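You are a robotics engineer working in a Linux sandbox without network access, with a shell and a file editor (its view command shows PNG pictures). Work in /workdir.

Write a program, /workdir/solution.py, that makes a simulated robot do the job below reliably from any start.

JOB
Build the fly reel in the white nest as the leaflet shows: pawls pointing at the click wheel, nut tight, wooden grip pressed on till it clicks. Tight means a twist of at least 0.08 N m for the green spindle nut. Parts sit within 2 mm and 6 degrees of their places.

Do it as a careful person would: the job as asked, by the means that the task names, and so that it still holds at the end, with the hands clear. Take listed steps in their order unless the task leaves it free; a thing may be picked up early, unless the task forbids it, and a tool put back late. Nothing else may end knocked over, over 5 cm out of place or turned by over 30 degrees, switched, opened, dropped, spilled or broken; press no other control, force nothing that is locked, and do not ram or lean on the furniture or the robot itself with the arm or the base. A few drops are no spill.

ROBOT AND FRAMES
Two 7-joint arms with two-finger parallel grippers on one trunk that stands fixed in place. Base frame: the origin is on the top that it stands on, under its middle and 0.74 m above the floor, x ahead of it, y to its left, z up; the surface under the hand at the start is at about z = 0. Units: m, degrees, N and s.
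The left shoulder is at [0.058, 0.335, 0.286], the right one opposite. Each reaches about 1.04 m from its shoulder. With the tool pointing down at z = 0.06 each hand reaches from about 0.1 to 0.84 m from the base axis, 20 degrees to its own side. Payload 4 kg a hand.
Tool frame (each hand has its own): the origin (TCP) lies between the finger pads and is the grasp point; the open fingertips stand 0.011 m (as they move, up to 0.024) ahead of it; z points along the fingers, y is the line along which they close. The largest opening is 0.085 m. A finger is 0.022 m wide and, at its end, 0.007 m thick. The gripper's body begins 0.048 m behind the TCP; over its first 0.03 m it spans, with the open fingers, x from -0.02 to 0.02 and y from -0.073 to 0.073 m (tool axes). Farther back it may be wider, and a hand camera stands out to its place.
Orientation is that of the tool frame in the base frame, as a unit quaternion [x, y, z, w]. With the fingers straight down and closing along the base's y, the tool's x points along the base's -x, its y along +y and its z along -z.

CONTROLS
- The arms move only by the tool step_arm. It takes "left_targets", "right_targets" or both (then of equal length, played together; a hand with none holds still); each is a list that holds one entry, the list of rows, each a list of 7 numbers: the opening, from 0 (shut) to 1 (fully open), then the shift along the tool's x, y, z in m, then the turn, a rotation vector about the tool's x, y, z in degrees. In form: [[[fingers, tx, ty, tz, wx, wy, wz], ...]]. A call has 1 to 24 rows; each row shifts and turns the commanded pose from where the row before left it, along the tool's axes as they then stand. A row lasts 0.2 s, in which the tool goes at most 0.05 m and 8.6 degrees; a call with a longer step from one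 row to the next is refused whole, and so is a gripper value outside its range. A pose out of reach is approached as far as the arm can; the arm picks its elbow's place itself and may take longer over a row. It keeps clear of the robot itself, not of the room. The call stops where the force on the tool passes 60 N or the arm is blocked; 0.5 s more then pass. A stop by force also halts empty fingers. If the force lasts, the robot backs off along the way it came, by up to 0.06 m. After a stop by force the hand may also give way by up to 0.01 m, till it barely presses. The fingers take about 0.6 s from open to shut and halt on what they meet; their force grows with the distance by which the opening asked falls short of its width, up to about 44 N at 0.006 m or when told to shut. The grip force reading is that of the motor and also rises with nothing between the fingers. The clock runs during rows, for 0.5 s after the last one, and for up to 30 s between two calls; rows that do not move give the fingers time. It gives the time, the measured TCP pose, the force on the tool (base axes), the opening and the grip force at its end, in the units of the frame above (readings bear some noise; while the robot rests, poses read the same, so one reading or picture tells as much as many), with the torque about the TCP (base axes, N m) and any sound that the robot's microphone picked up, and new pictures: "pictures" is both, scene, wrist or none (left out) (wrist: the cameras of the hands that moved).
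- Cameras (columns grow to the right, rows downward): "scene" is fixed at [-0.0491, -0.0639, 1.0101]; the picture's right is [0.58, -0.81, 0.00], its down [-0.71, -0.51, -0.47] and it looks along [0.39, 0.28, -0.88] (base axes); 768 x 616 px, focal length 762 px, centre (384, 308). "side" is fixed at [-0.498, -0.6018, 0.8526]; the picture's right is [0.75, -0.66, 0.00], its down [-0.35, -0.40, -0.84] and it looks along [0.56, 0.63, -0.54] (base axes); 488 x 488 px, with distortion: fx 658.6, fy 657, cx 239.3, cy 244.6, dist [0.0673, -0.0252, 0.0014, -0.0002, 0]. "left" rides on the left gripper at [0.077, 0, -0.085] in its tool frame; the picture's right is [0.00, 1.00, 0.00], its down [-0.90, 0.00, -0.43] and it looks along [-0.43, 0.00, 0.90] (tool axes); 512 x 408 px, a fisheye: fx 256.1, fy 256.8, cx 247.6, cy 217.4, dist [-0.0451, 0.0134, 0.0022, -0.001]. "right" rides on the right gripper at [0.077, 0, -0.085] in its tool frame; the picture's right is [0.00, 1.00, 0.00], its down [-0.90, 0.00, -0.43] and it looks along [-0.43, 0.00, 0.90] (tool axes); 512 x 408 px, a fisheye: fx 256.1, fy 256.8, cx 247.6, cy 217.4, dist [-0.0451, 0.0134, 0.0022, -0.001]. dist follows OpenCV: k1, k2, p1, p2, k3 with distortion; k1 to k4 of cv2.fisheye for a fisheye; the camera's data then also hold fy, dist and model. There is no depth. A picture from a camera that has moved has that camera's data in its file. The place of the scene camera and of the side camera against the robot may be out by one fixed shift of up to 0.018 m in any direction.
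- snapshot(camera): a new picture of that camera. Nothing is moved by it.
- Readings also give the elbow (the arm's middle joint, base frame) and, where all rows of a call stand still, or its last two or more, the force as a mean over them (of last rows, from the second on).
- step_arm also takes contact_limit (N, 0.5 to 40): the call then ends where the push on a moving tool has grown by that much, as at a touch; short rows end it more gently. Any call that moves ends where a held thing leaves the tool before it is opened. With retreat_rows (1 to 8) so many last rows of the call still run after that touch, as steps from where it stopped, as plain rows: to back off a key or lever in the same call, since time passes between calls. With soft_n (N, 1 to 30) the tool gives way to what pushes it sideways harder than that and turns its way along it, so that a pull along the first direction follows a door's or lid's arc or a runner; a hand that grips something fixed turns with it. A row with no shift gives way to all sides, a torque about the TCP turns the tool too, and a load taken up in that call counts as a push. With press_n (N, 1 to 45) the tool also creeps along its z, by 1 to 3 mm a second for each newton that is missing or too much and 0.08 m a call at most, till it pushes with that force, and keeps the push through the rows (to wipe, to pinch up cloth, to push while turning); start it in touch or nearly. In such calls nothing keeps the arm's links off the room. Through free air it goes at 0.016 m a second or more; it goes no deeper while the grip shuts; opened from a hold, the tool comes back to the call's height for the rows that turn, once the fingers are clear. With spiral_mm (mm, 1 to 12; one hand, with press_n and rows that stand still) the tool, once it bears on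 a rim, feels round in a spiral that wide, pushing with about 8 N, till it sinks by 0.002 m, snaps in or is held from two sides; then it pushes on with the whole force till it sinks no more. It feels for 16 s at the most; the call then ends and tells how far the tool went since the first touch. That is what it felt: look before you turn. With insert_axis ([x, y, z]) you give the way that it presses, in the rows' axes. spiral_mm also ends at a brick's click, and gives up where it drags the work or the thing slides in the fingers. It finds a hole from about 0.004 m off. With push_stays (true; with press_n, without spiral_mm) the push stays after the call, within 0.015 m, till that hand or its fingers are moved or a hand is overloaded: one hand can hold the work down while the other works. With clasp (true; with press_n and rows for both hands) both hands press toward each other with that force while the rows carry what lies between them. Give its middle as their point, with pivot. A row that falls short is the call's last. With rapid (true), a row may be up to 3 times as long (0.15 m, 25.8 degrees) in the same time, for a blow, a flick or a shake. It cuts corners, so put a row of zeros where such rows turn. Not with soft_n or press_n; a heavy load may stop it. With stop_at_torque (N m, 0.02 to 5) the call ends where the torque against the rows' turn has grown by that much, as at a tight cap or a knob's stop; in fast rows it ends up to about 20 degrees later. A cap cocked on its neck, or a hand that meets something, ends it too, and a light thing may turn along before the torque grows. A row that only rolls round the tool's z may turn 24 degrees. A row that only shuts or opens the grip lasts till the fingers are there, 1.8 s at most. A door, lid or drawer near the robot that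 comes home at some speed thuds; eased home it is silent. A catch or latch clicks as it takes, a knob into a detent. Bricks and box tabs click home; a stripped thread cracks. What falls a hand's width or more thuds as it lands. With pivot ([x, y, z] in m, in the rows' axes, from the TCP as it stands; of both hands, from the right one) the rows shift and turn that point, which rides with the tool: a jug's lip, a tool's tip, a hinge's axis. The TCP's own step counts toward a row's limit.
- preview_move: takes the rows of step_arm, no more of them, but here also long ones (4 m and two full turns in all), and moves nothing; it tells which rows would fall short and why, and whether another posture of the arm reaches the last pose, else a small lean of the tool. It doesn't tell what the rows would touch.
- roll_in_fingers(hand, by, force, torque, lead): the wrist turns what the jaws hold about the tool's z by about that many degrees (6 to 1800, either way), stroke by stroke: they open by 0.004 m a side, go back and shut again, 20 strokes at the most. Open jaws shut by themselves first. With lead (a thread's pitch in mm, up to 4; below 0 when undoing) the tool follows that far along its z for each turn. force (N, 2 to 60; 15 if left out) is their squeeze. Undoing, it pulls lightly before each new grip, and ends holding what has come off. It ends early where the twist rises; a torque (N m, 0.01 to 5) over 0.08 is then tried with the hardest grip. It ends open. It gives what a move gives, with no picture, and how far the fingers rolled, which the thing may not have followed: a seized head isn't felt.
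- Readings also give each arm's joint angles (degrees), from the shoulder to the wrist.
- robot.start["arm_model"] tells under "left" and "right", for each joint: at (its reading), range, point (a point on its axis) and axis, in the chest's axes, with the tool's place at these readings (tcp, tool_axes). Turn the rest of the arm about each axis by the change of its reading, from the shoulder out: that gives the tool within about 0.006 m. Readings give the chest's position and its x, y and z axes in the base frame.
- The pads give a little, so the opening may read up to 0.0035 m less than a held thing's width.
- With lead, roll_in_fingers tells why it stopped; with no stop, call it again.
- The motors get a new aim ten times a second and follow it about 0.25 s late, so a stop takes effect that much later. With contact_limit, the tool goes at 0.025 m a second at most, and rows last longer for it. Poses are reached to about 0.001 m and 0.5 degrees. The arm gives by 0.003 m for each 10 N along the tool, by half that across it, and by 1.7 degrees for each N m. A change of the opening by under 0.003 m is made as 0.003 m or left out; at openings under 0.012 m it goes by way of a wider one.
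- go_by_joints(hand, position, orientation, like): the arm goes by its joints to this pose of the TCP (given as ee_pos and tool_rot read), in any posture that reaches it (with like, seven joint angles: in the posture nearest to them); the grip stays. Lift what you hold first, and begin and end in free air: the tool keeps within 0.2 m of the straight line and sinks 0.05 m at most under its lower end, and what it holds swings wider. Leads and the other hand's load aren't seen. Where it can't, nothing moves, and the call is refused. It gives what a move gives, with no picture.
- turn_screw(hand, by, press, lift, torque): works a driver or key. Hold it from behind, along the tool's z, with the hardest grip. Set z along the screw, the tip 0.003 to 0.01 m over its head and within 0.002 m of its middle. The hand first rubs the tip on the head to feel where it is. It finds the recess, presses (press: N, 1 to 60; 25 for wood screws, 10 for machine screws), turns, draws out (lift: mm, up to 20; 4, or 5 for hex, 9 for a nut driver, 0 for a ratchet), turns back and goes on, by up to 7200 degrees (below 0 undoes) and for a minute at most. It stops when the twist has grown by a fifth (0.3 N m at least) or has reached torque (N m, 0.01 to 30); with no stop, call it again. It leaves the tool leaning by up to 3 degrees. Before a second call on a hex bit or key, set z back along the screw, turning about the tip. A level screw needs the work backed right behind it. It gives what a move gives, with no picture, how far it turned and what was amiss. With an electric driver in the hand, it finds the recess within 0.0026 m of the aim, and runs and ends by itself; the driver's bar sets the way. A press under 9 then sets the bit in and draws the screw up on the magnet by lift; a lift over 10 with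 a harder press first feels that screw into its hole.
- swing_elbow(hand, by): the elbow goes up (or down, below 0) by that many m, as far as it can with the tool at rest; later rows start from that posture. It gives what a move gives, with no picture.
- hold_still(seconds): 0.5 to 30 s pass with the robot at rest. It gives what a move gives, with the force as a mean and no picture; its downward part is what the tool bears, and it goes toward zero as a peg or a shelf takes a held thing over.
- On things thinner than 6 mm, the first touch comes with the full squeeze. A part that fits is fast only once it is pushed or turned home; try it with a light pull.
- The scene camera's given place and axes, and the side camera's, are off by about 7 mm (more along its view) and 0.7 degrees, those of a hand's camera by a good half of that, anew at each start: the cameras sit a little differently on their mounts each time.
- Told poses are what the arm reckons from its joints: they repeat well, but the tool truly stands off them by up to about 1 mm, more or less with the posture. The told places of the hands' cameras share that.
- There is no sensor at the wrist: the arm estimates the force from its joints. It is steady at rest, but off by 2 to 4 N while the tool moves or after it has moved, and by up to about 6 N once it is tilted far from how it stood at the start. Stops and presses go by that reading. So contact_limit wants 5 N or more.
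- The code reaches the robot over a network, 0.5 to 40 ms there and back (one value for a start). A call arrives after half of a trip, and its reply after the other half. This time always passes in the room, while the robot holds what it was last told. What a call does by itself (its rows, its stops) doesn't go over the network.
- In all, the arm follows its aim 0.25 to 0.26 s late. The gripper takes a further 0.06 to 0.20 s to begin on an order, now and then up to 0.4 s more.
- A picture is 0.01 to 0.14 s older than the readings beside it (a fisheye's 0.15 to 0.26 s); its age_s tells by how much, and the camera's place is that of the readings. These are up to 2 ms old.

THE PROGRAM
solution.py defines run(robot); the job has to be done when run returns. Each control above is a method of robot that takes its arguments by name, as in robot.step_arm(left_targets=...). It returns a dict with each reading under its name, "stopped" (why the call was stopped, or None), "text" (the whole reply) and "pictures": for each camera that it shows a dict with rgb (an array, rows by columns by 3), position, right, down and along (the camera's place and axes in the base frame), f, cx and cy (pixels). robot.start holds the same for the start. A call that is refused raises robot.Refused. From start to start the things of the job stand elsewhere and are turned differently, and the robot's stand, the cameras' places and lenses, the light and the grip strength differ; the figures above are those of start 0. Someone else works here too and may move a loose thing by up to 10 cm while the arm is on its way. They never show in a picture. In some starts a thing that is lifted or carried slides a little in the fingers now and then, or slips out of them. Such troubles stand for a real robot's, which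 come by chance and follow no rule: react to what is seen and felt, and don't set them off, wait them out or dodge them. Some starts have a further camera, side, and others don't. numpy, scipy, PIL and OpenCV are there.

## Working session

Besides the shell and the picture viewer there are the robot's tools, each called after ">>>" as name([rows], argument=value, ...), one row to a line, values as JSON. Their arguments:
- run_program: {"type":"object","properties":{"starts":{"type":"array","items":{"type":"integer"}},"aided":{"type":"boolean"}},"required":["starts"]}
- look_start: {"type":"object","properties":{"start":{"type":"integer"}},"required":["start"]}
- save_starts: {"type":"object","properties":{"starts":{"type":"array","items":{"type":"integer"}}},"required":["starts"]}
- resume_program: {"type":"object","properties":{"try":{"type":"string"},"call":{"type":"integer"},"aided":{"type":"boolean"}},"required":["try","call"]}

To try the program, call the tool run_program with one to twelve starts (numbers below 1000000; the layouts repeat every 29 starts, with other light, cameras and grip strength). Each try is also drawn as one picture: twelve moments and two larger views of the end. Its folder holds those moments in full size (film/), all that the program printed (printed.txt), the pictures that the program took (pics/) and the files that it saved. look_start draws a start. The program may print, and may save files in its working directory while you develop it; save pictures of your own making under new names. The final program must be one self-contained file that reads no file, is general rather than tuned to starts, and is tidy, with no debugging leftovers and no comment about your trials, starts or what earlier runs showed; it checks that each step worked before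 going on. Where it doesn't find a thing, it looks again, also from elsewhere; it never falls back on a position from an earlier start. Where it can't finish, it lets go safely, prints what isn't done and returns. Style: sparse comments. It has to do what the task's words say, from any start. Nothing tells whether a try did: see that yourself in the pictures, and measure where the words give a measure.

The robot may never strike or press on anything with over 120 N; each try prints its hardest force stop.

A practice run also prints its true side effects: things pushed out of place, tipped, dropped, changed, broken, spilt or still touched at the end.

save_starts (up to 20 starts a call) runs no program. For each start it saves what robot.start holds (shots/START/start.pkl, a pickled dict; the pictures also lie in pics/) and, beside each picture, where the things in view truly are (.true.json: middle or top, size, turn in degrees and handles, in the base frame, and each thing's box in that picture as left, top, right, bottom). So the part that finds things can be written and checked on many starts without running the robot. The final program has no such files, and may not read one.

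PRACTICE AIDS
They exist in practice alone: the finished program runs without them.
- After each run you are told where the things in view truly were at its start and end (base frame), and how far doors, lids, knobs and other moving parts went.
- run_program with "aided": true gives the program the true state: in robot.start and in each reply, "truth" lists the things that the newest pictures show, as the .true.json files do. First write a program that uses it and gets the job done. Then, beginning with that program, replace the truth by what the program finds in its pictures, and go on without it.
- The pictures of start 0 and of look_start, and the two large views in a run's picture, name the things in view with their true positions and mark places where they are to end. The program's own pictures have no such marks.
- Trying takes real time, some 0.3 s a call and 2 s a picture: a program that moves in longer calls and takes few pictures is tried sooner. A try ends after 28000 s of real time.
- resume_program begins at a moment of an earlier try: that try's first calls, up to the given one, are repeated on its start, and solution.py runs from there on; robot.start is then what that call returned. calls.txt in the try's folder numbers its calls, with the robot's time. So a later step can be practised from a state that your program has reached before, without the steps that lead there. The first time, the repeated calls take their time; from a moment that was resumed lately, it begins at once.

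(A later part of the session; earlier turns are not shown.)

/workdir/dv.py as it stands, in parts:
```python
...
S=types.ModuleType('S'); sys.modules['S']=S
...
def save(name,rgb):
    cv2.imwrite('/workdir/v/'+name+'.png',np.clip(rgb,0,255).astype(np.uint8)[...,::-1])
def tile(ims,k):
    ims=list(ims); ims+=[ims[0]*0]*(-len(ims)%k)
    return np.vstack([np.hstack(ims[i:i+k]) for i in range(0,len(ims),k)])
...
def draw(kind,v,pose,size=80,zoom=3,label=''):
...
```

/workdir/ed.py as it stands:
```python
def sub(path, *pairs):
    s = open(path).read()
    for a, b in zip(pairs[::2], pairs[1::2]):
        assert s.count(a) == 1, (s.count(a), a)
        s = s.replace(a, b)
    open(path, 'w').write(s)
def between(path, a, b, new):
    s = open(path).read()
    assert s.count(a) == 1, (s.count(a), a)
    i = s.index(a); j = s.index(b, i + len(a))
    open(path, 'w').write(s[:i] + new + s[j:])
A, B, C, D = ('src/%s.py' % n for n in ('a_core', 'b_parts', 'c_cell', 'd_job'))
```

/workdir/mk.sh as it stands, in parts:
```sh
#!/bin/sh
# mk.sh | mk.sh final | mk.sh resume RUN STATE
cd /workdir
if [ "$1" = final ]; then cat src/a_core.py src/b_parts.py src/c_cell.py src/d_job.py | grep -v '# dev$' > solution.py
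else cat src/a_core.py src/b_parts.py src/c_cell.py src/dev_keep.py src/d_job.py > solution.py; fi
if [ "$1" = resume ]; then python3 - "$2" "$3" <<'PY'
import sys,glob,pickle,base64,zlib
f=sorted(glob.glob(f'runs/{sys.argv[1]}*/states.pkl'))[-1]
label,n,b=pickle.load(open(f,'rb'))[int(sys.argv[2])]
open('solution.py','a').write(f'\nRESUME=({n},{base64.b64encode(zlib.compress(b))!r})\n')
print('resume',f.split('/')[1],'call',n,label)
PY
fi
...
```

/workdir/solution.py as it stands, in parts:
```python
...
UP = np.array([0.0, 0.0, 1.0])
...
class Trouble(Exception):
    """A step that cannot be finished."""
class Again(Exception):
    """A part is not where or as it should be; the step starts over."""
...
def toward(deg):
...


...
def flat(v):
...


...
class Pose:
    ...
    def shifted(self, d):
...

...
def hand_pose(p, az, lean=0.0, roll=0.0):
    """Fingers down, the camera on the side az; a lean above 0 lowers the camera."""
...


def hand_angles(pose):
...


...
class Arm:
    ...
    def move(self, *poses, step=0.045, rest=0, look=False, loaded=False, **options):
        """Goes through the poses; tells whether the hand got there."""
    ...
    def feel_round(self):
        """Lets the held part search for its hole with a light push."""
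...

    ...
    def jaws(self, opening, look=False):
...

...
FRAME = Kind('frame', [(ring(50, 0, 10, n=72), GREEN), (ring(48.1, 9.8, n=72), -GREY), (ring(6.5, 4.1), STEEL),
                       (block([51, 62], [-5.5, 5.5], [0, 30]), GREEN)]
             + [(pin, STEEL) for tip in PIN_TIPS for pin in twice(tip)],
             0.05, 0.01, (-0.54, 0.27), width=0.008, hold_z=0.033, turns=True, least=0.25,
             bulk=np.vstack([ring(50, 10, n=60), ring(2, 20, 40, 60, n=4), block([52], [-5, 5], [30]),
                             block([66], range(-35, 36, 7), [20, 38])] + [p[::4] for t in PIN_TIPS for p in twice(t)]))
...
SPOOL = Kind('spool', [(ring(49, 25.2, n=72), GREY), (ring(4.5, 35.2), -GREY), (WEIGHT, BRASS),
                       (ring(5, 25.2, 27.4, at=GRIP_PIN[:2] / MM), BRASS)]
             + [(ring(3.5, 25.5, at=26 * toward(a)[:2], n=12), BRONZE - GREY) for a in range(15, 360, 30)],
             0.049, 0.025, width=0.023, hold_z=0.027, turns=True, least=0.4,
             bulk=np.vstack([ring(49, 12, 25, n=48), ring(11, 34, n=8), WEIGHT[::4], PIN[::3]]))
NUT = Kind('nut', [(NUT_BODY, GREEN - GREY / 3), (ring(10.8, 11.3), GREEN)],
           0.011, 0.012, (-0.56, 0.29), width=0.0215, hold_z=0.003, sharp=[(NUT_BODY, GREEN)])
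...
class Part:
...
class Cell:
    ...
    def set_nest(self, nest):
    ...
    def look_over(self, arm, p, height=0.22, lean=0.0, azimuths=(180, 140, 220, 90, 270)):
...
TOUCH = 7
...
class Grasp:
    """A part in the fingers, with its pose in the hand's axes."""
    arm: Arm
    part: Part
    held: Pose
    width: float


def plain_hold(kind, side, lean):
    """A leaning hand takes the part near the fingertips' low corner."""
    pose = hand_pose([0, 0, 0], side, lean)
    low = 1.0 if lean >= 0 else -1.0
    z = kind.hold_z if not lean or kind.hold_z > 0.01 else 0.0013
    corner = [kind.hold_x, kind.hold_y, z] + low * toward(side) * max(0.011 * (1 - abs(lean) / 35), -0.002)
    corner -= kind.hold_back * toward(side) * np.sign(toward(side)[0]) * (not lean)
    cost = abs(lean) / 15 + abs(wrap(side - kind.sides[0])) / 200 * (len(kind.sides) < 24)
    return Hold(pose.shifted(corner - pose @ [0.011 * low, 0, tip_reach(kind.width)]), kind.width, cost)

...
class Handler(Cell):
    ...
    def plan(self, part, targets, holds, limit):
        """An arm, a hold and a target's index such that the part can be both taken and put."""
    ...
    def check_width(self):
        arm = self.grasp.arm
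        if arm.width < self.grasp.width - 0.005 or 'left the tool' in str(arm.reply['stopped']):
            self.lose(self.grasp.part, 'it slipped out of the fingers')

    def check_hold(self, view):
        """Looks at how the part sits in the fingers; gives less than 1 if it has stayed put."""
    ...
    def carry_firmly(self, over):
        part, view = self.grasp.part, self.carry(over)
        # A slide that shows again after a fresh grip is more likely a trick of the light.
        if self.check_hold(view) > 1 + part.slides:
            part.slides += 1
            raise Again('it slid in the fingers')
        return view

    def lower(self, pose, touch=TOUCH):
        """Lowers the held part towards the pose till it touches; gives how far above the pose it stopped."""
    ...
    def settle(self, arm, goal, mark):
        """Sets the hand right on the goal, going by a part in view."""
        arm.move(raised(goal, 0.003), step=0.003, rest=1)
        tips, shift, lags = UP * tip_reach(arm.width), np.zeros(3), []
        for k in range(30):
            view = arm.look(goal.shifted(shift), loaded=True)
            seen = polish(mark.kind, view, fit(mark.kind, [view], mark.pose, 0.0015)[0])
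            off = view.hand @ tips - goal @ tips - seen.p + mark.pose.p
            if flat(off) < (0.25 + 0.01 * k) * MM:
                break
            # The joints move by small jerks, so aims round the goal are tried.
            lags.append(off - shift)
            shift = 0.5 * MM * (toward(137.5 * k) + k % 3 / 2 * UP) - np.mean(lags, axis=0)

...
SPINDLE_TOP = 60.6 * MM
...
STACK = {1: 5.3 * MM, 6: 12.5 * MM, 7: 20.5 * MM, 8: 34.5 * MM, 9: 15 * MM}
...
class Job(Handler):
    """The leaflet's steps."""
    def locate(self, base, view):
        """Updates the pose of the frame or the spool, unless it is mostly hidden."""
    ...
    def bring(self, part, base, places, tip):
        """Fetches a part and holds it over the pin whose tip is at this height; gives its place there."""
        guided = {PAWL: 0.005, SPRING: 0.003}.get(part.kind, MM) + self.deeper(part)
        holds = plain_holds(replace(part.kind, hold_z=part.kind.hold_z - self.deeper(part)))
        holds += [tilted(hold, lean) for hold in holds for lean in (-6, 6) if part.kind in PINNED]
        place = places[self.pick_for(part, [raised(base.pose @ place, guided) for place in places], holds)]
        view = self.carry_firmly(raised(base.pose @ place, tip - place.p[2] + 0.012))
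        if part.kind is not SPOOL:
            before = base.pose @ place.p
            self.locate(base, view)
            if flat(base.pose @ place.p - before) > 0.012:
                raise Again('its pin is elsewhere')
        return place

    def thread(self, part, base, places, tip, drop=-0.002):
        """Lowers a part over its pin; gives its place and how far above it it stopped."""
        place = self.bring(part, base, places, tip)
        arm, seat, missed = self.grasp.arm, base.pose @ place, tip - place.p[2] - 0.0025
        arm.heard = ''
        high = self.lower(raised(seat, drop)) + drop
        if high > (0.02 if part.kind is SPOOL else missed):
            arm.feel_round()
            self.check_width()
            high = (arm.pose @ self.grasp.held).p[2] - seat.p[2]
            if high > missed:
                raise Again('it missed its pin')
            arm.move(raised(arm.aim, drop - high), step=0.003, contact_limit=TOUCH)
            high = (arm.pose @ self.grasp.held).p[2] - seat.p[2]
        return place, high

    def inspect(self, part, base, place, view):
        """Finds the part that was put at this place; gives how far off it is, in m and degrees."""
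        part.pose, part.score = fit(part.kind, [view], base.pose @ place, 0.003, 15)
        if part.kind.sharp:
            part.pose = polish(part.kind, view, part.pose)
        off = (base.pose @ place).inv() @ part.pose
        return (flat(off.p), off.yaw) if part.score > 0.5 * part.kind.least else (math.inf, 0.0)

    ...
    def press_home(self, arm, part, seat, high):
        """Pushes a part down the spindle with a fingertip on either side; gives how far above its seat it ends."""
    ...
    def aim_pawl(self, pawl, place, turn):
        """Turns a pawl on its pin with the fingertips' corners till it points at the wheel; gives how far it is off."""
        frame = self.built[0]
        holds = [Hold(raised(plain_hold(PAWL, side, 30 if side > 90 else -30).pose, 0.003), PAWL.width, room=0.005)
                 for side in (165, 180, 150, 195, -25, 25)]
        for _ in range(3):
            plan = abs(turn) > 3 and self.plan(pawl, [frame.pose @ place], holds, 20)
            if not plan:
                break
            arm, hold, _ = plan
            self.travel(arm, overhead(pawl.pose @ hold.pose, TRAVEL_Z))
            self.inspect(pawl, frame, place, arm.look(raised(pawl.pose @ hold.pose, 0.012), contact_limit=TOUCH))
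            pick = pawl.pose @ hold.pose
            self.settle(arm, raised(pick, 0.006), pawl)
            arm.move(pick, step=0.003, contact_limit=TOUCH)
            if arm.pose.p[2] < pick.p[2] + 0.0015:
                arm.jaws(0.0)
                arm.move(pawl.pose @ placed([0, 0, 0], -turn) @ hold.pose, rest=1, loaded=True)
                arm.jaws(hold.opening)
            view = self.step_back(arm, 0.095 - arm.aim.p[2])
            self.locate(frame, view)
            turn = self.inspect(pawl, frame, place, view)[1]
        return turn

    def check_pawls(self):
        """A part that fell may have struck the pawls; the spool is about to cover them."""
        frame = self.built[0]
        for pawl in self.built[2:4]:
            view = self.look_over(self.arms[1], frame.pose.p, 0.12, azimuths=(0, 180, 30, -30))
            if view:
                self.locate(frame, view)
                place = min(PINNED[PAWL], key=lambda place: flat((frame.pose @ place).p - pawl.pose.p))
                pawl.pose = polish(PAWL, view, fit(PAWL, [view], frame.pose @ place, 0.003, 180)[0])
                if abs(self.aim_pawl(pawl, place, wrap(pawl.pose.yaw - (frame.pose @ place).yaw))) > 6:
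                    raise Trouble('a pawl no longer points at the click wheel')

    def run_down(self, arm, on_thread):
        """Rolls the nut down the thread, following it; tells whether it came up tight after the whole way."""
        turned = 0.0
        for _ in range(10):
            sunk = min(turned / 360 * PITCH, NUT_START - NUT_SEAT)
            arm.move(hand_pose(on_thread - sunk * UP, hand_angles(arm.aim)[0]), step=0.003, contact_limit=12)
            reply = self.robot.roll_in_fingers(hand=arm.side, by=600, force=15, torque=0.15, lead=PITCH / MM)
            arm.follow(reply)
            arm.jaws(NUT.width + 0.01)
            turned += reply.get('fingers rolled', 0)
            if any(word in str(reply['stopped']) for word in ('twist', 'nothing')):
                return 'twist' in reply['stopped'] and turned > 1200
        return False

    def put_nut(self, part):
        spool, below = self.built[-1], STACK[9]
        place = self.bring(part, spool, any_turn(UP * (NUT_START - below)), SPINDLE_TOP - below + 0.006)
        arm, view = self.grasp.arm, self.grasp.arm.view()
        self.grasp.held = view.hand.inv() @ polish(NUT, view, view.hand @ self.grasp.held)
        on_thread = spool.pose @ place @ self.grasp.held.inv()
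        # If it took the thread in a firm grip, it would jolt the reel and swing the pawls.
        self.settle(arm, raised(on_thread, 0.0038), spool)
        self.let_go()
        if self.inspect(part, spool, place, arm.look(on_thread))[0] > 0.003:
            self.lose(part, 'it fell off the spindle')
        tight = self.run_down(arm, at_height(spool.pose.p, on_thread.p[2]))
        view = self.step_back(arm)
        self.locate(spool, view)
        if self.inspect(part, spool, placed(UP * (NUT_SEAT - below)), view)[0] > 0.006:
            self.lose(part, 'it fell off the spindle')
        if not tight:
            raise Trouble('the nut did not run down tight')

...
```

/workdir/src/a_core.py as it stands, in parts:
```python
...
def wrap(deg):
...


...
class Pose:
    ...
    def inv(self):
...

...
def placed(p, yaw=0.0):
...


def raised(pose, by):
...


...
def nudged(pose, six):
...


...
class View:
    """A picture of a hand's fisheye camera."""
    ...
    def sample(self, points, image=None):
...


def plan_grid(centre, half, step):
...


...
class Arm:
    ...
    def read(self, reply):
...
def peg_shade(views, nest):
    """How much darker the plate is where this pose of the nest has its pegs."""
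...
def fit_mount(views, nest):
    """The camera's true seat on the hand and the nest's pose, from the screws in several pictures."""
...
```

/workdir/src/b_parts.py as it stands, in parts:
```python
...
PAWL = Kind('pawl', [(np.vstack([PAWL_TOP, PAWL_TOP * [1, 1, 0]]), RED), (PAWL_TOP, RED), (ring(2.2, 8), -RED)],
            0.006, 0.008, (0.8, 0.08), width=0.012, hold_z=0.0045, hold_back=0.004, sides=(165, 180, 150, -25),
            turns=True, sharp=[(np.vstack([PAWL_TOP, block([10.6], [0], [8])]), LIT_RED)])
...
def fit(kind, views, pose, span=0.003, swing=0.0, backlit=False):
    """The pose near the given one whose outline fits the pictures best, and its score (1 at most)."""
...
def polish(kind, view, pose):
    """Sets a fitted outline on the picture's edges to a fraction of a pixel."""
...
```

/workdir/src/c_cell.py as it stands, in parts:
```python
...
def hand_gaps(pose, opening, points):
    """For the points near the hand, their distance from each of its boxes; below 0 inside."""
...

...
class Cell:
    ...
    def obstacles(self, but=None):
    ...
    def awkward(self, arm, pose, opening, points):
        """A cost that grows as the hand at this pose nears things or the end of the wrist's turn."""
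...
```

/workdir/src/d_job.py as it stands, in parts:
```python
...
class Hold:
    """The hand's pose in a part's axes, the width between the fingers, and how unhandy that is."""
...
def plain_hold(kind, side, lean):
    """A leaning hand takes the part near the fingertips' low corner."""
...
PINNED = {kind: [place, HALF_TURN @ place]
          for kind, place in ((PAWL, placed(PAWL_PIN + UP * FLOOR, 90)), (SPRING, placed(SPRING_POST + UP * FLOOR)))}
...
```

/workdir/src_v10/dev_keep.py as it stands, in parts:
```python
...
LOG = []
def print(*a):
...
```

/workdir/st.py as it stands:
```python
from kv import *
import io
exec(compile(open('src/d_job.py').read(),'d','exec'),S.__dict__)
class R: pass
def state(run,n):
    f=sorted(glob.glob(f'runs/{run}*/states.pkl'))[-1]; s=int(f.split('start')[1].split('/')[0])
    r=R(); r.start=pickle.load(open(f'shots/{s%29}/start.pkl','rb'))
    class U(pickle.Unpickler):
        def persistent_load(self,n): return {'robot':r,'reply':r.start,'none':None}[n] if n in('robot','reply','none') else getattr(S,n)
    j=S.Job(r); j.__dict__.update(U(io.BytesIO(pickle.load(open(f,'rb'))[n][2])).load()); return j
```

View /workdir/v/a.png

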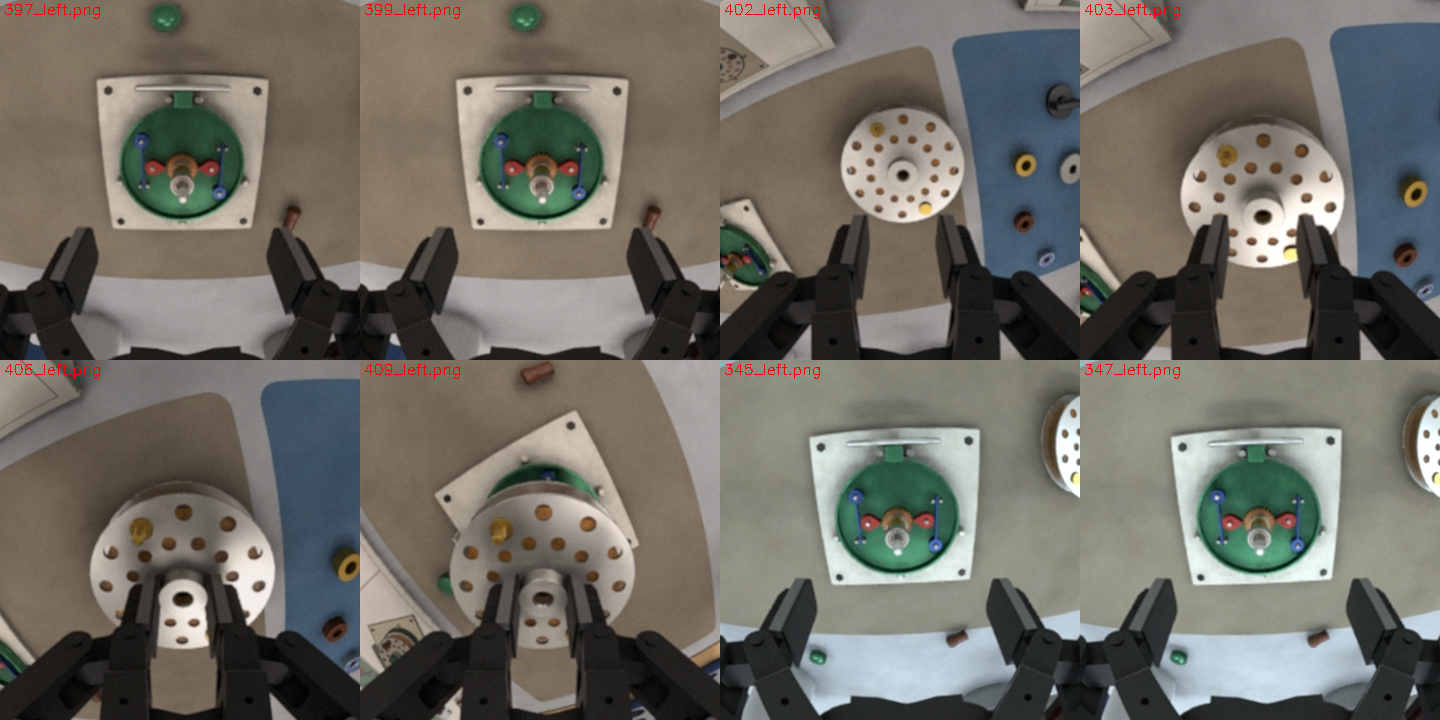

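```bash
cd /workdir && cat > pc.py <<'E'
from dv import *
import json
def pics(run,side):
    out={}
    for f in sorted(glob.glob(f'/workdir/runs/{run}*/pics/*_{side}.png')):
        j=json.load(open(f[:-3]+'json')); j['rgb']=cv2.imread(f)[...,::-1].copy(); out[int(f.split('/')[-1][:3])]=j
    return out
def calibrated(run,side):
    P=pics(run,side); ks=[k for k in P if k>0 and P[k]['position'][2]<0.28][:6]
    vs=[S.View(P[k],np.zeros(6),np.ones(3)) for k in ks]
    nest=next(n for n in map(S.find_nest,vs) if n)
    fix,nest,e=min(filter(None,[S.fit_mount(vs,S.placed(nest.p,nest.yaw+k)) for k in (0,90)]),key=lambda f:f[2])
    for v in vs: v.pose=S.nudged(v.told,fix)
    nest=max((S.placed(nest.p,S.wrap(nest.yaw+k)) for k in (0,180)),key=lambda n:S.peg_shade(vs,n))
    face=nest@S.plan_grid(S.UP*S.PLATE_TOP,0.04,0.004)
    g=np.array([200,200,190.])/np.median([np.median(v.sample(face),axis=(0,1)) for v in vs],axis=0)
    return nest,{k:S.View(p,fix,g) for k,p in P.items()}
E
cat > t1.py <<'E'
from pc import *
exec(compile(open('src/d_job.py').read(),'d','exec'),S.__dict__)
ims=[]
for run,ks in (('093_start160',(345,347)),('093_start152',(397,399))):
  nest,V=calibrated(run,'left')
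  for k in ks:
    v=V[k]; fp,sc=S.fit(S.FRAME,[v],nest@S.placed(S.SEAT),0.003,2)
    for place in S.PINNED[S.PAWL]:
        p0,s0=S.fit(S.PAWL,[v],fp@place,0.003,180); p1=S.polish(S.PAWL,v,p0)
        p2,s2=S.fit(S.PAWL,[v],fp@place,0.003,15); p3=S.polish(S.PAWL,v,p2)
        print(run,k,round(fp.yaw,1),[round(((fp@place).inv()@p).yaw,1) for p in (p0,p1,p2,p3)],round(s0,2),round(s2,2),((fp@place).inv()@p1).p*1000)
        ims.append(draw(S.PAWL,v,p1,40,8,f'{k}'))
save('a',tile(ims,4))
E
python3 t1.py
```

```text
093_start160 345 2.7 [-6.0, -4.7, -6.0, -4.7] 0.67 0.67 [ 0.3348 -1.1027  0.    ]
093_start160 345 2.7 [-5.1, -3.1, -5.1, -3.1] 0.67 0.67 [0.5782 1.2413 0.    ]
093_start160 347 2.8 [-8.4, -6.7, -8.4, -6.7] 0.65 0.65 [ 0.3075 -1.0187  0.    ]
093_start160 347 2.8 [-2.7, -2.8, -2.7, -2.8] 0.69 0.69 [0.4061 1.3139 0.    ]
093_start152 397 0.1 [-1.5, 1.0, -1.5, 1.0] 0.61 0.61 [ 0.6903 -1.1082  0.    ]
093_start152 397 0.1 [-0.3, 1.0, -0.3, 1.0] 0.64 0.64 [0.5769 1.0753 0.    ]
093_start152 399 0.3 [-3.6, 0.3, -3.6, 0.3] 0.64 0.64 [ 0.5424 -0.9591  0.    ]
093_start152 399 0.3 [-1.8, 0.4, -1.8, 0.4] 0.67 0.67 [0.6233 1.1039 0.    ]
```

View /workdir/v/a.png

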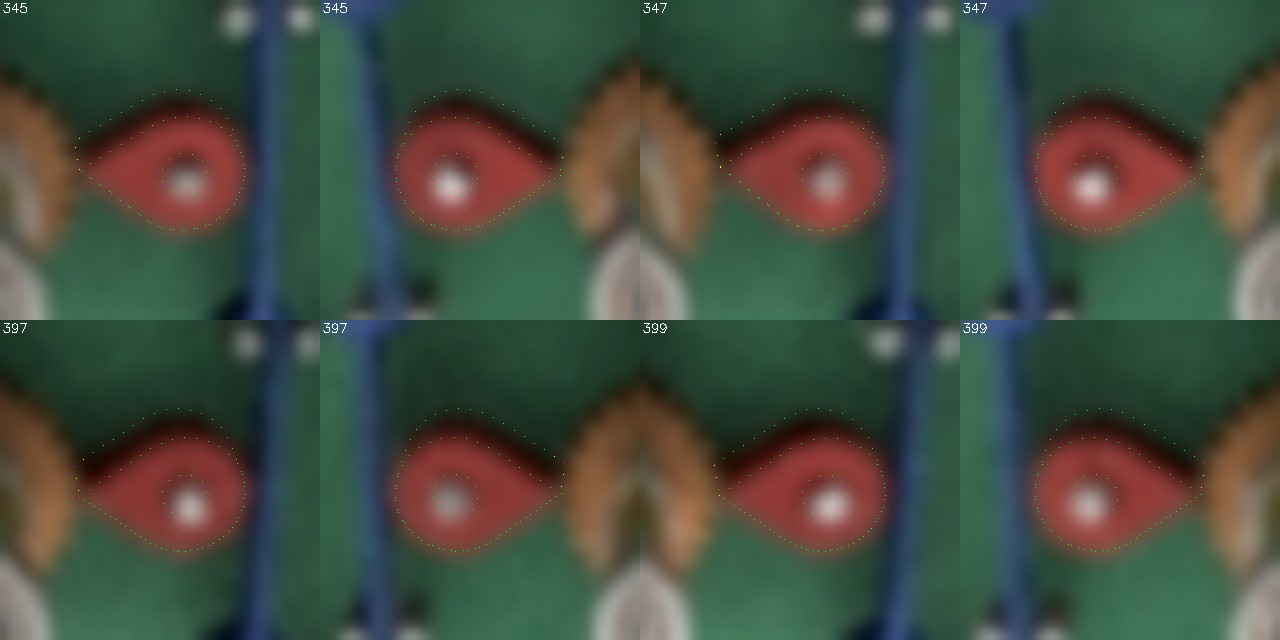

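```bash
cd /workdir && grep '== state' runs/088_start146/log.txt | tr '\n' ';'; cat > t1.py <<'E'
from st import *
for run in ('088_start146','088_start140'):
    n=[i for i,s in enumerate(pickle.load(open(f'runs/{run}/states.pkl','rb'))) if s[0]=='spool'][0]
    j=state(run,n)
    for pawl in j.built[2:4]:
        for side in (165,180,150,195,-25,25):
            h=S.Hold(S.raised(S.plain_hold(S.PAWL, side, 30 if side > 90 else -30).pose, 0.003), S.PAWL.width, room=0.005)
            pick=pawl.pose@h.pose
            print(side,[round(j.awkward(a,pick,h.opening,j.obstacles(pawl)),1) for a in j.arms],{p.kind.name+str(i):round(S.hand_gaps(pick,h.opening,p.pose@p.kind.bulk).min()*1000,1) for i,p in enumerate(j.built) if p is not pawl and S.hand_gaps(pick,h.opening,p.pose@p.kind.bulk).min()<0.003})
E
python3 t1.py; grep -h -A6 '^  pawl ' runs/08[148]_start*/log.txt | grep '^  pawl \|regrip' | cut -c1-14 | tr '\n' ' '
```

```text
== state 0 frame call 3;== state 1 frame call 50;== state 2 click wheel call 64;== state 3 pawl call 82;== state 4 pawl call 95;== state 5 spring call 108;== state 6 spring call 120;== state 7 spring call 128;== state 8 spring call 140;== state 9 bearing call 154;== state 10 spacer call 194;== state 11 bearing call 206;== state 12 bearing call 234;== state 13 spool call 264;== state 14 nut call 285;== state 15 grip call 310;== state 16 grip call 323;165 [np.float64(13.5), np.float64(11.2)] {'frame0': np.float64(0.4), 'click wheel1': np.float64(2.6), 'spring4': np.float64(-0.2), 'bearing6': np.float64(0.8), 'spacer7': np.float64(0.4)}
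180 [np.float64(11.9), np.float64(10.7)] {'frame0': np.float64(0.3), 'spring4': np.float64(1.3), 'bearing6': np.float64(2.5)}
150 [np.float64(16.1), np.float64(13.3)] {'frame0': np.float64(0.5), 'click wheel1': np.float64(1.4), 'spring4': np.float64(-1.6), 'bearing6': np.float64(-2.3), 'spacer7': np.float64(-2.0)}
195 [np.float64(12.7), np.float64(12.4)] {'spring4': np.float64(1.0), 'bearing6': np.float64(-1.4), 'spacer7': np.float64(0.2)}
-25 [np.float64(12.2), np.float64(12.2)] {'frame0': np.float64(0.3), 'click wheel1': np.float64(1.8), 'spring4': np.float64(-0.8), 'bearing6': np.float64(-1.2), 'spacer7': np.float64(-1.1)}
25 [np.float64(34.1), np.float64(34.9)] {'frame0': np.float64(2.5), 'click wheel1': np.float64(2.2), 'spring4': np.float64(-0.8), 'bearing6': np.float64(-3.1), 'spacer7': np.float64(-1.8)}
165 [inf, np.float64(12.4)] {'frame0': np.float64(-1.4), 'spring5': np.float64(0.2), 'bearing6': np.float64(-1.2), 'spacer7': np.float64(-1.2)}
180 [inf, np.float64(3.8)] {'frame0': np.float64(1.3), 'spring5': np.float64(2.0), 'bearing6': np.float64(1.2), 'spacer7': np.float64(1.6)}
150 [inf, np.float64(34.5)] {'frame0': np.float64(-0.7), 'click wheel1': np.float64(1.8), 'spring5': np.float64(-0.7), 'bearing6': np.float64(-3.1), 'spacer7': np.float64(-3.5), 'bearing8': np.float64(2.9)}
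195 [inf, np.float64(12.2)] {'spring5': np.float64(1.2), 'bearing6': np.float64(0.0), 'spacer7': np.float64(1.2)}
-25 [inf, np.float64(33.9)] {'frame0': np.float64(-1.2), 'click wheel1': np.float64(2.3), 'spring5': np.float64(-0.1), 'bearing6': np.float64(-2.1), 'spacer7': np.float64(-2.9)}
25 [np.float64(13.8), inf] {'frame0': np.float64(2.5), 'click wheel1': np.float64(2.4), 'spring5': np.float64(-0.6), 'bearing6': np.float64(-1.8), 'spacer7': np.float64(-1.0)}
165 [np.float64(14.3), np.float64(12.4)] {'frame0': np.float64(0.2), 'spring4': np.float64(0.8), 'bearing6': np.float64(-1.4), 'spacer7': np.float64(0.4)}
180 [np.float64(3.9), np.float64(3.1)] {'frame0': np.float64(2.0), 'spring4': np.float64(1.9), 'bearing6': np.float64(2.0), 'spacer7': np.float64(2.2)}
150 [np.float64(16.4), np.float64(13.5)] {'frame0': np.float64(0.4), 'click wheel1': np.float64(1.8), 'spring4': np.float64(-0.3), 'bearing6': np.float64(-2.5), 'spacer7': np.float64(-2.1)}
195 [np.float64(12.8), np.float64(12.8)] {'spring4': np.float64(1.2), 'bearing6': np.float64(-1.8), 'spacer7': np.float64(-0.3)}
-25 [np.float64(34.1), np.float64(34.1)] {'frame0': np.float64(0.2), 'click wheel1': np.float64(2.4), 'spring4': np.float64(0.0), 'bearing6': np.float64(-3.1), 'spacer7': np.float64(-1.4)}
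25 [np.float64(34.5), np.float64(35.4)] {'frame0': np.float64(0.7), 'click wheel1': np.float64(2.5), 'spring4': np.float64(-0.6), 'bearing6': np.float64(-3.5), 'spacer7': np.float64(-2.6)}
165 [np.float64(12.9), np.float64(11.7)] {'frame0': np.float64(-0.7), 'click wheel1': np.float64(2.8), 'spring5': np.float64(0.4), 'bearing6': np.float64(-0.2), 'spacer7': np.float64(0.1)}
180 [np.float64(12.3), np.float64(11.4)] {'frame0': np.float64(-0.4), 'spring5': np.float64(1.8), 'bearing6': np.float64(2.6)}
150 [np.float64(35.2), np.float64(33.9)] {'frame0': np.float64(-0.0), 'click wheel1': np.float64(1.4), 'spring5': np.float64(-0.6), 'bearing6': np.float64(-2.3), 'spacer7': np.float64(-2.9)}
195 [np.float64(10.5), np.float64(10.1)] {'frame0': np.float64(2.9), 'click wheel1': np.float64(2.7), 'spring5': np.float64(0.9), 'bearing6': np.float64(1.3), 'spacer7': np.float64(0.9)}
-25 [np.float64(17.2), np.float64(13.0)] {'frame0': np.float64(-0.5), 'click wheel1': np.float64(1.9), 'spring5': np.float64(-0.1), 'bearing6': np.float64(-1.8), 'spacer7': np.float64(-2.0)}
25 [np.float64(11.9), np.float64(12.4)] {'click wheel1': np.float64(1.8), 'spring5': np.float64(-0.9), 'bearing6': np.float64(-0.5), 'spacer7': np.float64(-0.7)}
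  pawl 1.30831   pawl -0.0591   pawl -2.8700   pawl -1.3336   pawl -0.6313   pawl 0.76769   pawl 2.60895   pawl 0.59889   pawl -2.2219   pawl -1.8323   pawl -1.0004   pawl 1.11599   pawl -1.6384   pawl 1.00730   pawl 3.11078   pawl -0.2230   pawl 0.35678   pawl 2.16032 
```

```bash
cd /workdir && cp -r src src_v11 && python3 - <<'E'
from ed import *
sub(D,'''    held: Pose
    width: float

''','''    held: Pose
    width: float
    pin: Pose = None

    @property
    def empty(self):
        return self.arm.width < self.width - 0.005 or 'left the tool' in str(self.arm.reply['stopped'])

    @property
    def over_pin(self):
        return bool(self.pin) and flat(self.arm.pose @ self.held.p - self.pin.p) < 0.004

''','''        arm = self.grasp.arm
        if arm.width < self.grasp.width - 0.005 or 'left the tool' in str(arm.reply['stopped']):
''','''        """A part that slips out right over its pin most likely lands on it, so that step goes on to its own check."""
        if self.grasp.empty and not self.grasp.over_pin:
''','''        if self.check_hold(view) > 1 + part.slides:''','''        if not self.grasp.empty and self.check_hold(view) > 1 + part.slides:''',
'''        arm.move(raised(goal, 0.003), step=0.003, rest=1)
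''','''        if not arm.move(raised(goal, 0.003), step=0.003, rest=1):
            return
''','''        view = self.carry_firmly(raised(base.pose @ place, tip - place.p[2] + 0.012))
''','''        self.grasp.pin = base.pose @ place
        view = self.carry_firmly(raised(self.grasp.pin, tip - place.p[2] + 0.012))
''','''        self.grasp.held = view.hand.inv() @ polish(NUT, view, view.hand @ self.grasp.held)
        on_thread = spool.pose @ place @ self.grasp.held.inv()
        # If it took the thread in a firm grip, it would jolt the reel and swing the pawls.
        self.settle(arm, raised(on_thread, 0.0038), spool)
''','''        self.grasp.held = view.hand.inv() @ polish(NUT, view, view.hand @ self.grasp.held)
        on_thread = spool.pose @ place @ self.grasp.held.inv()
        if not self.grasp.empty:
            # If it took the thread in a firm grip, it would jolt the reel and swing the pawls.
            self.settle(arm, raised(on_thread, 0.0038), spool)
''')
between(D,"        arm, seat, missed = self.grasp.arm","    def inspect",'''        grasp, seat, missed = self.grasp, base.pose @ place, tip - place.p[2] - 0.0025
        arm = grasp.arm
        arm.heard = ''
        high = 0.0 if grasp.empty else self.lower(raised(seat, drop)) + drop
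        if high > (0.02 if part.kind is SPOOL else missed) and not grasp.empty:
            arm.feel_round()
            high = (arm.pose @ grasp.held).p[2] - seat.p[2]
            if high > missed and not grasp.empty:
                raise Again('it missed its pin')
            arm.move(raised(arm.aim, drop - high), step=0.003, contact_limit=TOUCH)
            high = (arm.pose @ grasp.held).p[2] - seat.p[2]
        if grasp.empty:
            print(f'The {part.kind.name} slipped out over its pin.')
            high = tip - place.p[2]
        return place, high

''')
between(D,"    def check_pawls","    def run_down",'''    def check_pawls(self):
        """A part that fell may have struck the pawls; the spool is about to cover them."""
        frame = self.built[0]
        views = [self.look_over(self.arms[1], frame.pose.p, z, azimuths=(0, 180, 30, -30)) for z in (0.12, 0.105, 0.09)]
        views = [view for view in views if view]
        for view in views[-1:]:
            self.locate(frame, view)
        for pawl in self.built[2:4] if views else []:
            place = min(PINNED[PAWL], key=lambda place: flat((frame.pose @ place).p - pawl.pose.p))
            seat = frame.pose @ place
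            seen = [polish(PAWL, view, fit(PAWL, [view], seat, 0.003, 180)[0]) for view in views]
            pawl.pose = sorted(seen, key=lambda pose: wrap(pose.yaw - seat.yaw))[len(seen) // 2]
            turn = wrap(pawl.pose.yaw - seat.yaw)
            print('  pawl', [round(wrap(pose.yaw - seat.yaw), 1) for pose in seen])  # dev
            if abs(turn) > 5 and abs(self.aim_pawl(pawl, place, turn)) > 9:
                raise Trouble('a pawl no longer points at the click wheel')

''')
sub(D,"self.plan(pawl, [frame.pose @ place], holds, 20)","self.plan(pawl, [frame.pose @ place], holds, 30)")
E
cat > t1.py <<'E'
from pc import *
nest,V=calibrated('093_start152','left')
v=V[397]; fix=v.told.inv()@v.pose
from scipy.spatial.transform import Rotation as Ro
P=pics('093_start152','left'); g=(v.rgb.sum((0,1))/P[397]['rgb'].sum((0,1)))
fp=S.fit(S.FRAME,[v],nest@S.placed(S.SEAT),0.003,2)[0]
open('solution.py','a').write(f'''
def run(robot):
    job=Job(robot); arm=job.arms[1]
    arm.fix=np.array({np.r_[fix.p,Ro.from_matrix(fix.R).as_rotvec()].tolist()}); arm.gains=np.array({g.tolist()})
    arm.nest=placed({nest.p.tolist()},{nest.yaw}); job.set_nest(arm.nest)
    frame=Part(FRAME,placed({fp.p.tolist()},{fp.yaw})); job.built=[frame]
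    T=lambda: [(t['centre'],t['tilt'],t['yaw']) for t in arm.reply.get('truth',[]) if t['name'] in ('fly reel spool','red pawl')]
    builtins.print(robot.start['stopped'],arm.width,arm.pose.p,hand_angles(arm.pose))
    arm.jaws(0.029,look=True); builtins.print(T())
    seat=frame.pose@placed(UP*STACK[9],-90)
    try:
        builtins.print(job.press_home(arm,Part(SPOOL,seat),seat,SPINDLE_TOP-STACK[9]))
    finally:
        builtins.print(T()); builtins.print('\\n'.join(LOG))
''')
E
./mk.sh; python3 t1.py; tail -5 solution.py
```

```text
1858 solution.py
    seat=frame.pose@placed(UP*STACK[9],-90)
    try:
        builtins.print(job.press_home(arm,Part(SPOOL,seat),seat,SPINDLE_TOP-STACK[9]))
    finally:
        builtins.print(T()); builtins.print('\n'.join(LOG))
```

>>> resume_program(try="093_start152", call=361, aided=true)

```text
start 152: the program ran to its end; ended at 808 s after 18 calls; force stops 0; side effects: none; picture: runs/094_start152/film.png
truly, at the start (base frame, m): fly reel frame middle [0.32, 0.416, 0.031], turned -124.0 degrees; bronze click wheel middle [0.227, 0.087, 0.004], turned -159.0 degrees; red pawl middle [0.113, -0.016, 0.004], turned 95.0 degrees; pawl spring middle [0.449, 0.144, 0.004], turned 163.0 degrees; small spool bearing middle [0.231, 0.218, 0.004], turned 13.0 degrees; red pawl middle [0.108, -0.064, 0.004], turned -150.0 degrees; pawl spring middle [0.216, 0.01, 0.004], turned -59.0 degrees; small spool bearing middle [0.137, 0.298, 0.004], turned 24.0 degrees; brass bearing spacer middle [0.181, 0.248, 0.007], turned 70.0 degrees; fly reel spool middle [0.401, -0.042, 0.02], turned 15.0 degrees; green spindle nut middle [0.449, 0.207, 0.007], turned -84.0 degrees; wooden grip middle [0.276, 0.085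, 0.007], turned 175.0 degrees; knurled rotor nut middle [0.372, -0.151, 0.007], turned -90.0 degrees; rusty bearing middle [0.302, -0.151, 0.006], turned -90.0 degrees; fly reel leaflet middle [0.606, 0.194, 0.133], turned -90.0 degrees; care kit leaflet middle [0.545, 0.754, 0.133], turned -90.0 degrees
truly, at the end (base frame, m): fly reel frame middle [0.339, 0.195, 0.037], turned -91.0 degrees; bronze click wheel middle [0.332, 0.195, 0.016], turned -136.0 degrees; red pawl middle [0.331, 0.174, 0.014], turned -90.0 degrees; pawl spring middle [0.327, 0.164, 0.014], turned -91.0 degrees; small spool bearing middle [0.331, 0.195, 0.023], turned -3.0 degrees; red pawl middle [0.331, 0.215, 0.014], turned 88.0 degrees; pawl spring middle [0.335, 0.226, 0.014], turned 89.0 degrees; small spool bearing middle [0.331, 0.195, 0.045], turned 36.0 degrees; brass bearing spacer middle [0.331, 0.195, 0.034], turned 55.0 degrees; fly reel spool middle [0.331, 0.195, 0.041], turned -83.0 degrees; green spindle nut middle [0.449, 0.207, 0.007], turned -84.0 degrees; wooden grip middle [0.276, 0.085, 0.007], turned 175.0 degrees; fly reel leaflet middle [0.606, 0.194, 0.133], turned -90.0 degrees; rusty bearing middle [0.302, -0.151, 0.006], turned -90.0 degrees; knurled rotor nut middle [0.372, -0.151, 0.007], turned -90.0 degrees; blue bearing middle [0.232, -0.186, 0.006], turned -90.0 degrees
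None 0.0237 [0.33 0.19 0.13] [240.26  -0.06   0.1 ]
[([0.331, 0.174, 0.014], 0, -90.0), ([0.331, 0.215, 0.014], 0, 88.0), ([0.331, 0.195, 0.042], 0, -83.0)]
0.0003000000000000086
[([0.331, 0.174, 0.014], 0, -90.0), ([0.331, 0.215, 0.014], 0, 88.0), ([0.331, 0.195, 0.041], 0, -83.0)]
    push 1.1 44.6 [-0.9  0.1] [1.6 0. ] 14.1 
    push 1.5 39.8 [-0.4  0.2] [ 1.1 -1.2] 14.1 
    push 1.8 37.0 [-0.6  0.1] [ 1.6 -0.9] 14.1 
    push 1.8 32.1 [-0.5  0.6] [0.4 0.2] 14.1 
    push 1.3 28.4 [-0.5  0.3] [ 1.  -0.8] 14.1 
    push 1.4 24.2 [-0.5  0.3] [ 0.7 -1.8] 14.1 
    push 1.2 20.0 [-1.1  0.1] [ 1.  -0.5] 14.1 
    push 1.4 16.3 [-0.5  0. ] [ 1.5 -0.6] 14.1 
    push 2.4 11.9 [-0.4  0.1] [ 1.8 -0.4] 14.1 
    push 1.8 7.8 [-1.   0.9] [ 0.4 -0.6] 14.1 
    push 1.4 4.1 [-0.8  0.4] [ 1.7 -0.5] 14.1 
    push 1.8 0.5 [-0.8  0.5] [ 1.7 -0.3] 14.1 
    push 12.6 0.3 [-0.7  0.4] [0.3 0.9] 14.4
```

>>> resume_program(try="093_start152", call=362, aided=true)

```text
start 152: the program ran to its end; ended at 814 s after 19 calls; force stops 0; side effects: none; picture: runs/095_start152/film.png
truly, at the start (base frame, m): fly reel frame middle [0.32, 0.416, 0.031], turned -124.0 degrees; bronze click wheel middle [0.227, 0.087, 0.004], turned -159.0 degrees; red pawl middle [0.113, -0.016, 0.004], turned 95.0 degrees; pawl spring middle [0.449, 0.144, 0.004], turned 163.0 degrees; small spool bearing middle [0.231, 0.218, 0.004], turned 13.0 degrees; red pawl middle [0.108, -0.064, 0.004], turned -150.0 degrees; pawl spring middle [0.216, 0.01, 0.004], turned -59.0 degrees; small spool bearing middle [0.137, 0.298, 0.004], turned 24.0 degrees; brass bearing spacer middle [0.181, 0.248, 0.007], turned 70.0 degrees; fly reel spool middle [0.401, -0.042, 0.02], turned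 15.0 degrees; green spindle nut middle [0.449, 0.207, 0.007], turned -84.0 degrees; wooden grip middle [0.276, 0.085, 0.007], turned 175.0 degrees; knurled rotor nut middle [0.372, -0.151, 0.007], turned -90.0 degrees; rusty bearing middle [0.302, -0.151, 0.006], turned -90.0 degrees; fly reel leaflet middle [0.606, 0.194, 0.133], turned -90.0 degrees; care kit leaflet middle [0.545, 0.754, 0.133], turned -90.0 degrees
truly, at the end (base frame, m): fly reel frame middle [0.341, 0.194, 0.037], turned -89.0 degrees; bronze click wheel middle [0.333, 0.194, 0.015], turned -135.0 degrees; small spool bearing middle [0.333, 0.194, 0.023], turned -1.0 degrees; red pawl middle [0.333, 0.215, 0.014], turned 90.0 degrees; pawl spring middle [0.336, 0.225, 0.014], turned 90.0 degrees; brass bearing spacer middle [0.333, 0.194, 0.034], turned 56.0 degrees; fly reel spool middle [0.333, 0.194, 0.041], turned -89.0 degrees; green spindle nut middle [0.449, 0.207, 0.007], turned -84.0 degrees; wooden grip middle [0.276, 0.085, 0.007], turned 175.0 degrees; fly reel leaflet middle [0.606, 0.194, 0.133], turned -90.0 degrees; rusty bearing middle [0.302, -0.151, 0.006], turned -90.0 degrees; knurled rotor nut middle [0.372, -0.151, 0.007], turned -90.0 degrees; blue bearing middle [0.232, -0.186, 0.006], turned -90.0 degrees; winged drag nut middle [0.422, -0.201, 0.01], turned -90.0 degrees; bearing retainer middle [0.352, -0.211, 0.005], turned -90.0 degrees; purple disc box middle [0.102, 0.574, 0.022], turned -90.0 degrees
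stopped in row 20 (left hand): the force on the tool changed by as much as was asked; the commanded pose now lies on the row's line, as far along as the tool got 0.0237 [0.33 0.19 0.07] [240.26  -0.06   0.1 ]
[([0.333, 0.215, 0.014], 0, 90.0), ([0.333, 0.194, 0.041], 0, -89.0)]
-9.999999999998899e-05
[([0.333, 0.215, 0.014], 0, 90.0), ([0.333, 0.194, 0.041], 0, -89.0)]
    push 0.0 44.8 [-0.7   0.02] [ 1.8 -0.5] 14.1 
    push 0.0 40.8 [-0.1  -0.07] [ 1.9 -1. ] 14.1 
    push 0.9 36.5 [-0.5   0.23] [ 2.  -1.1] 14.1 
    push 1.0 32.7 [-0.3   0.02] [ 1.4 -0.8] 14.1 
    push 0.7 28.0 [-0.2   0.32] [ 0.9 -0.6] 14.1 
    push 0.5 25.2 [-0.4   0.23] [ 1.8 -1.6] 14.1 
    push 0.6 20.1 [-0.2   0.23] [ 0.7 -1. ] 14.1 
    push 0.1 16.3 [-0.7  -0.18] [ 0.9 -1.1] 14.1 
    push 0.0 12.7 [-0.4   0.02] [ 1.1 -0.8] 14.1 
    push 1.0 8.1 [-0.5   0.12] [ 1.9 -1.2] 14.1 
    push 0.4 4.2 [-0.3   0.32] [ 1.8 -1.6] 14.1 
    push 0.1 0.2 [-0.8   0.23] [1.4 0.9] 14.1 
    push 11.7 0.0 [-0.4   0.02] [0.1 2.2] 14.4 
    push 19.2 -0.1 [-0.5   0.02] [1.4 2.7] 14.4
```

```bash
cd /workdir && ./mk.sh && cat >> solution.py <<'E'

_lower, _settle, _check = Job.lower, Job.settle, Job.check_pawls
DONE = set(); RNG = np.random.default_rng()
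def let_slip(self):
    g = self.grasp; arm = g.arm
    DONE.add(len(self.built))
    spool = g.part.kind is SPOOL
    d = RNG.uniform(0, 0.016 if g.part.kind is not NUT else 0.012); off = toward(RNG.uniform(0, 360)) * (0.002 if spool else RNG.uniform(0, 0.0005))
    goal = raised(arm.aim, -d).shifted(off)
    if spool: goal = nudged(goal, np.r_[0, 0, 0, toward(RNG.uniform(0, 360)) * 0.1])
    arm.move(goal, step=0.003, contact_limit=TOUCH)
    arm.jaws(g.width + 0.004); arm.jaws(0.0, look=True)
    print('The test drop', g.part.kind.name, round(d * 1000), [(t['centre'], t['tilt']) for t in arm.reply['truth'] if g.part.kind.name in t['name'].split()[-1] and flat(t['centre'] - self.nest.p) < 0.07])
    arm.move(hand_pose(arm.aim.p - off, hand_angles(arm.aim)[0]))
def lower(self, pose, touch=TOUCH):
    if self.grasp.over_pin and len(self.built) not in DONE:
        let_slip(self); return 0.03
    return _lower(self, pose, touch)
def settle(self, arm, goal, mark):
    if self.grasp and len(self.built) not in DONE: return let_slip(self)
    _settle(self, arm, goal, mark)
def check(self):
    if 'p' not in DONE:
        DONE.add('p')
        frame, pawl = self.built[0], self.built[2]
        place = min(PINNED[PAWL], key=lambda place: flat((frame.pose @ place).p - pawl.pose.p))
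        print('The test turn', self.aim_pawl(pawl, place @ placed([0, 0, 0], 14), -14))
    _check(self)
Job.lower, Job.settle, Job.check_pawls = lower, settle, check
E
```

```text
1858 solution.py
```

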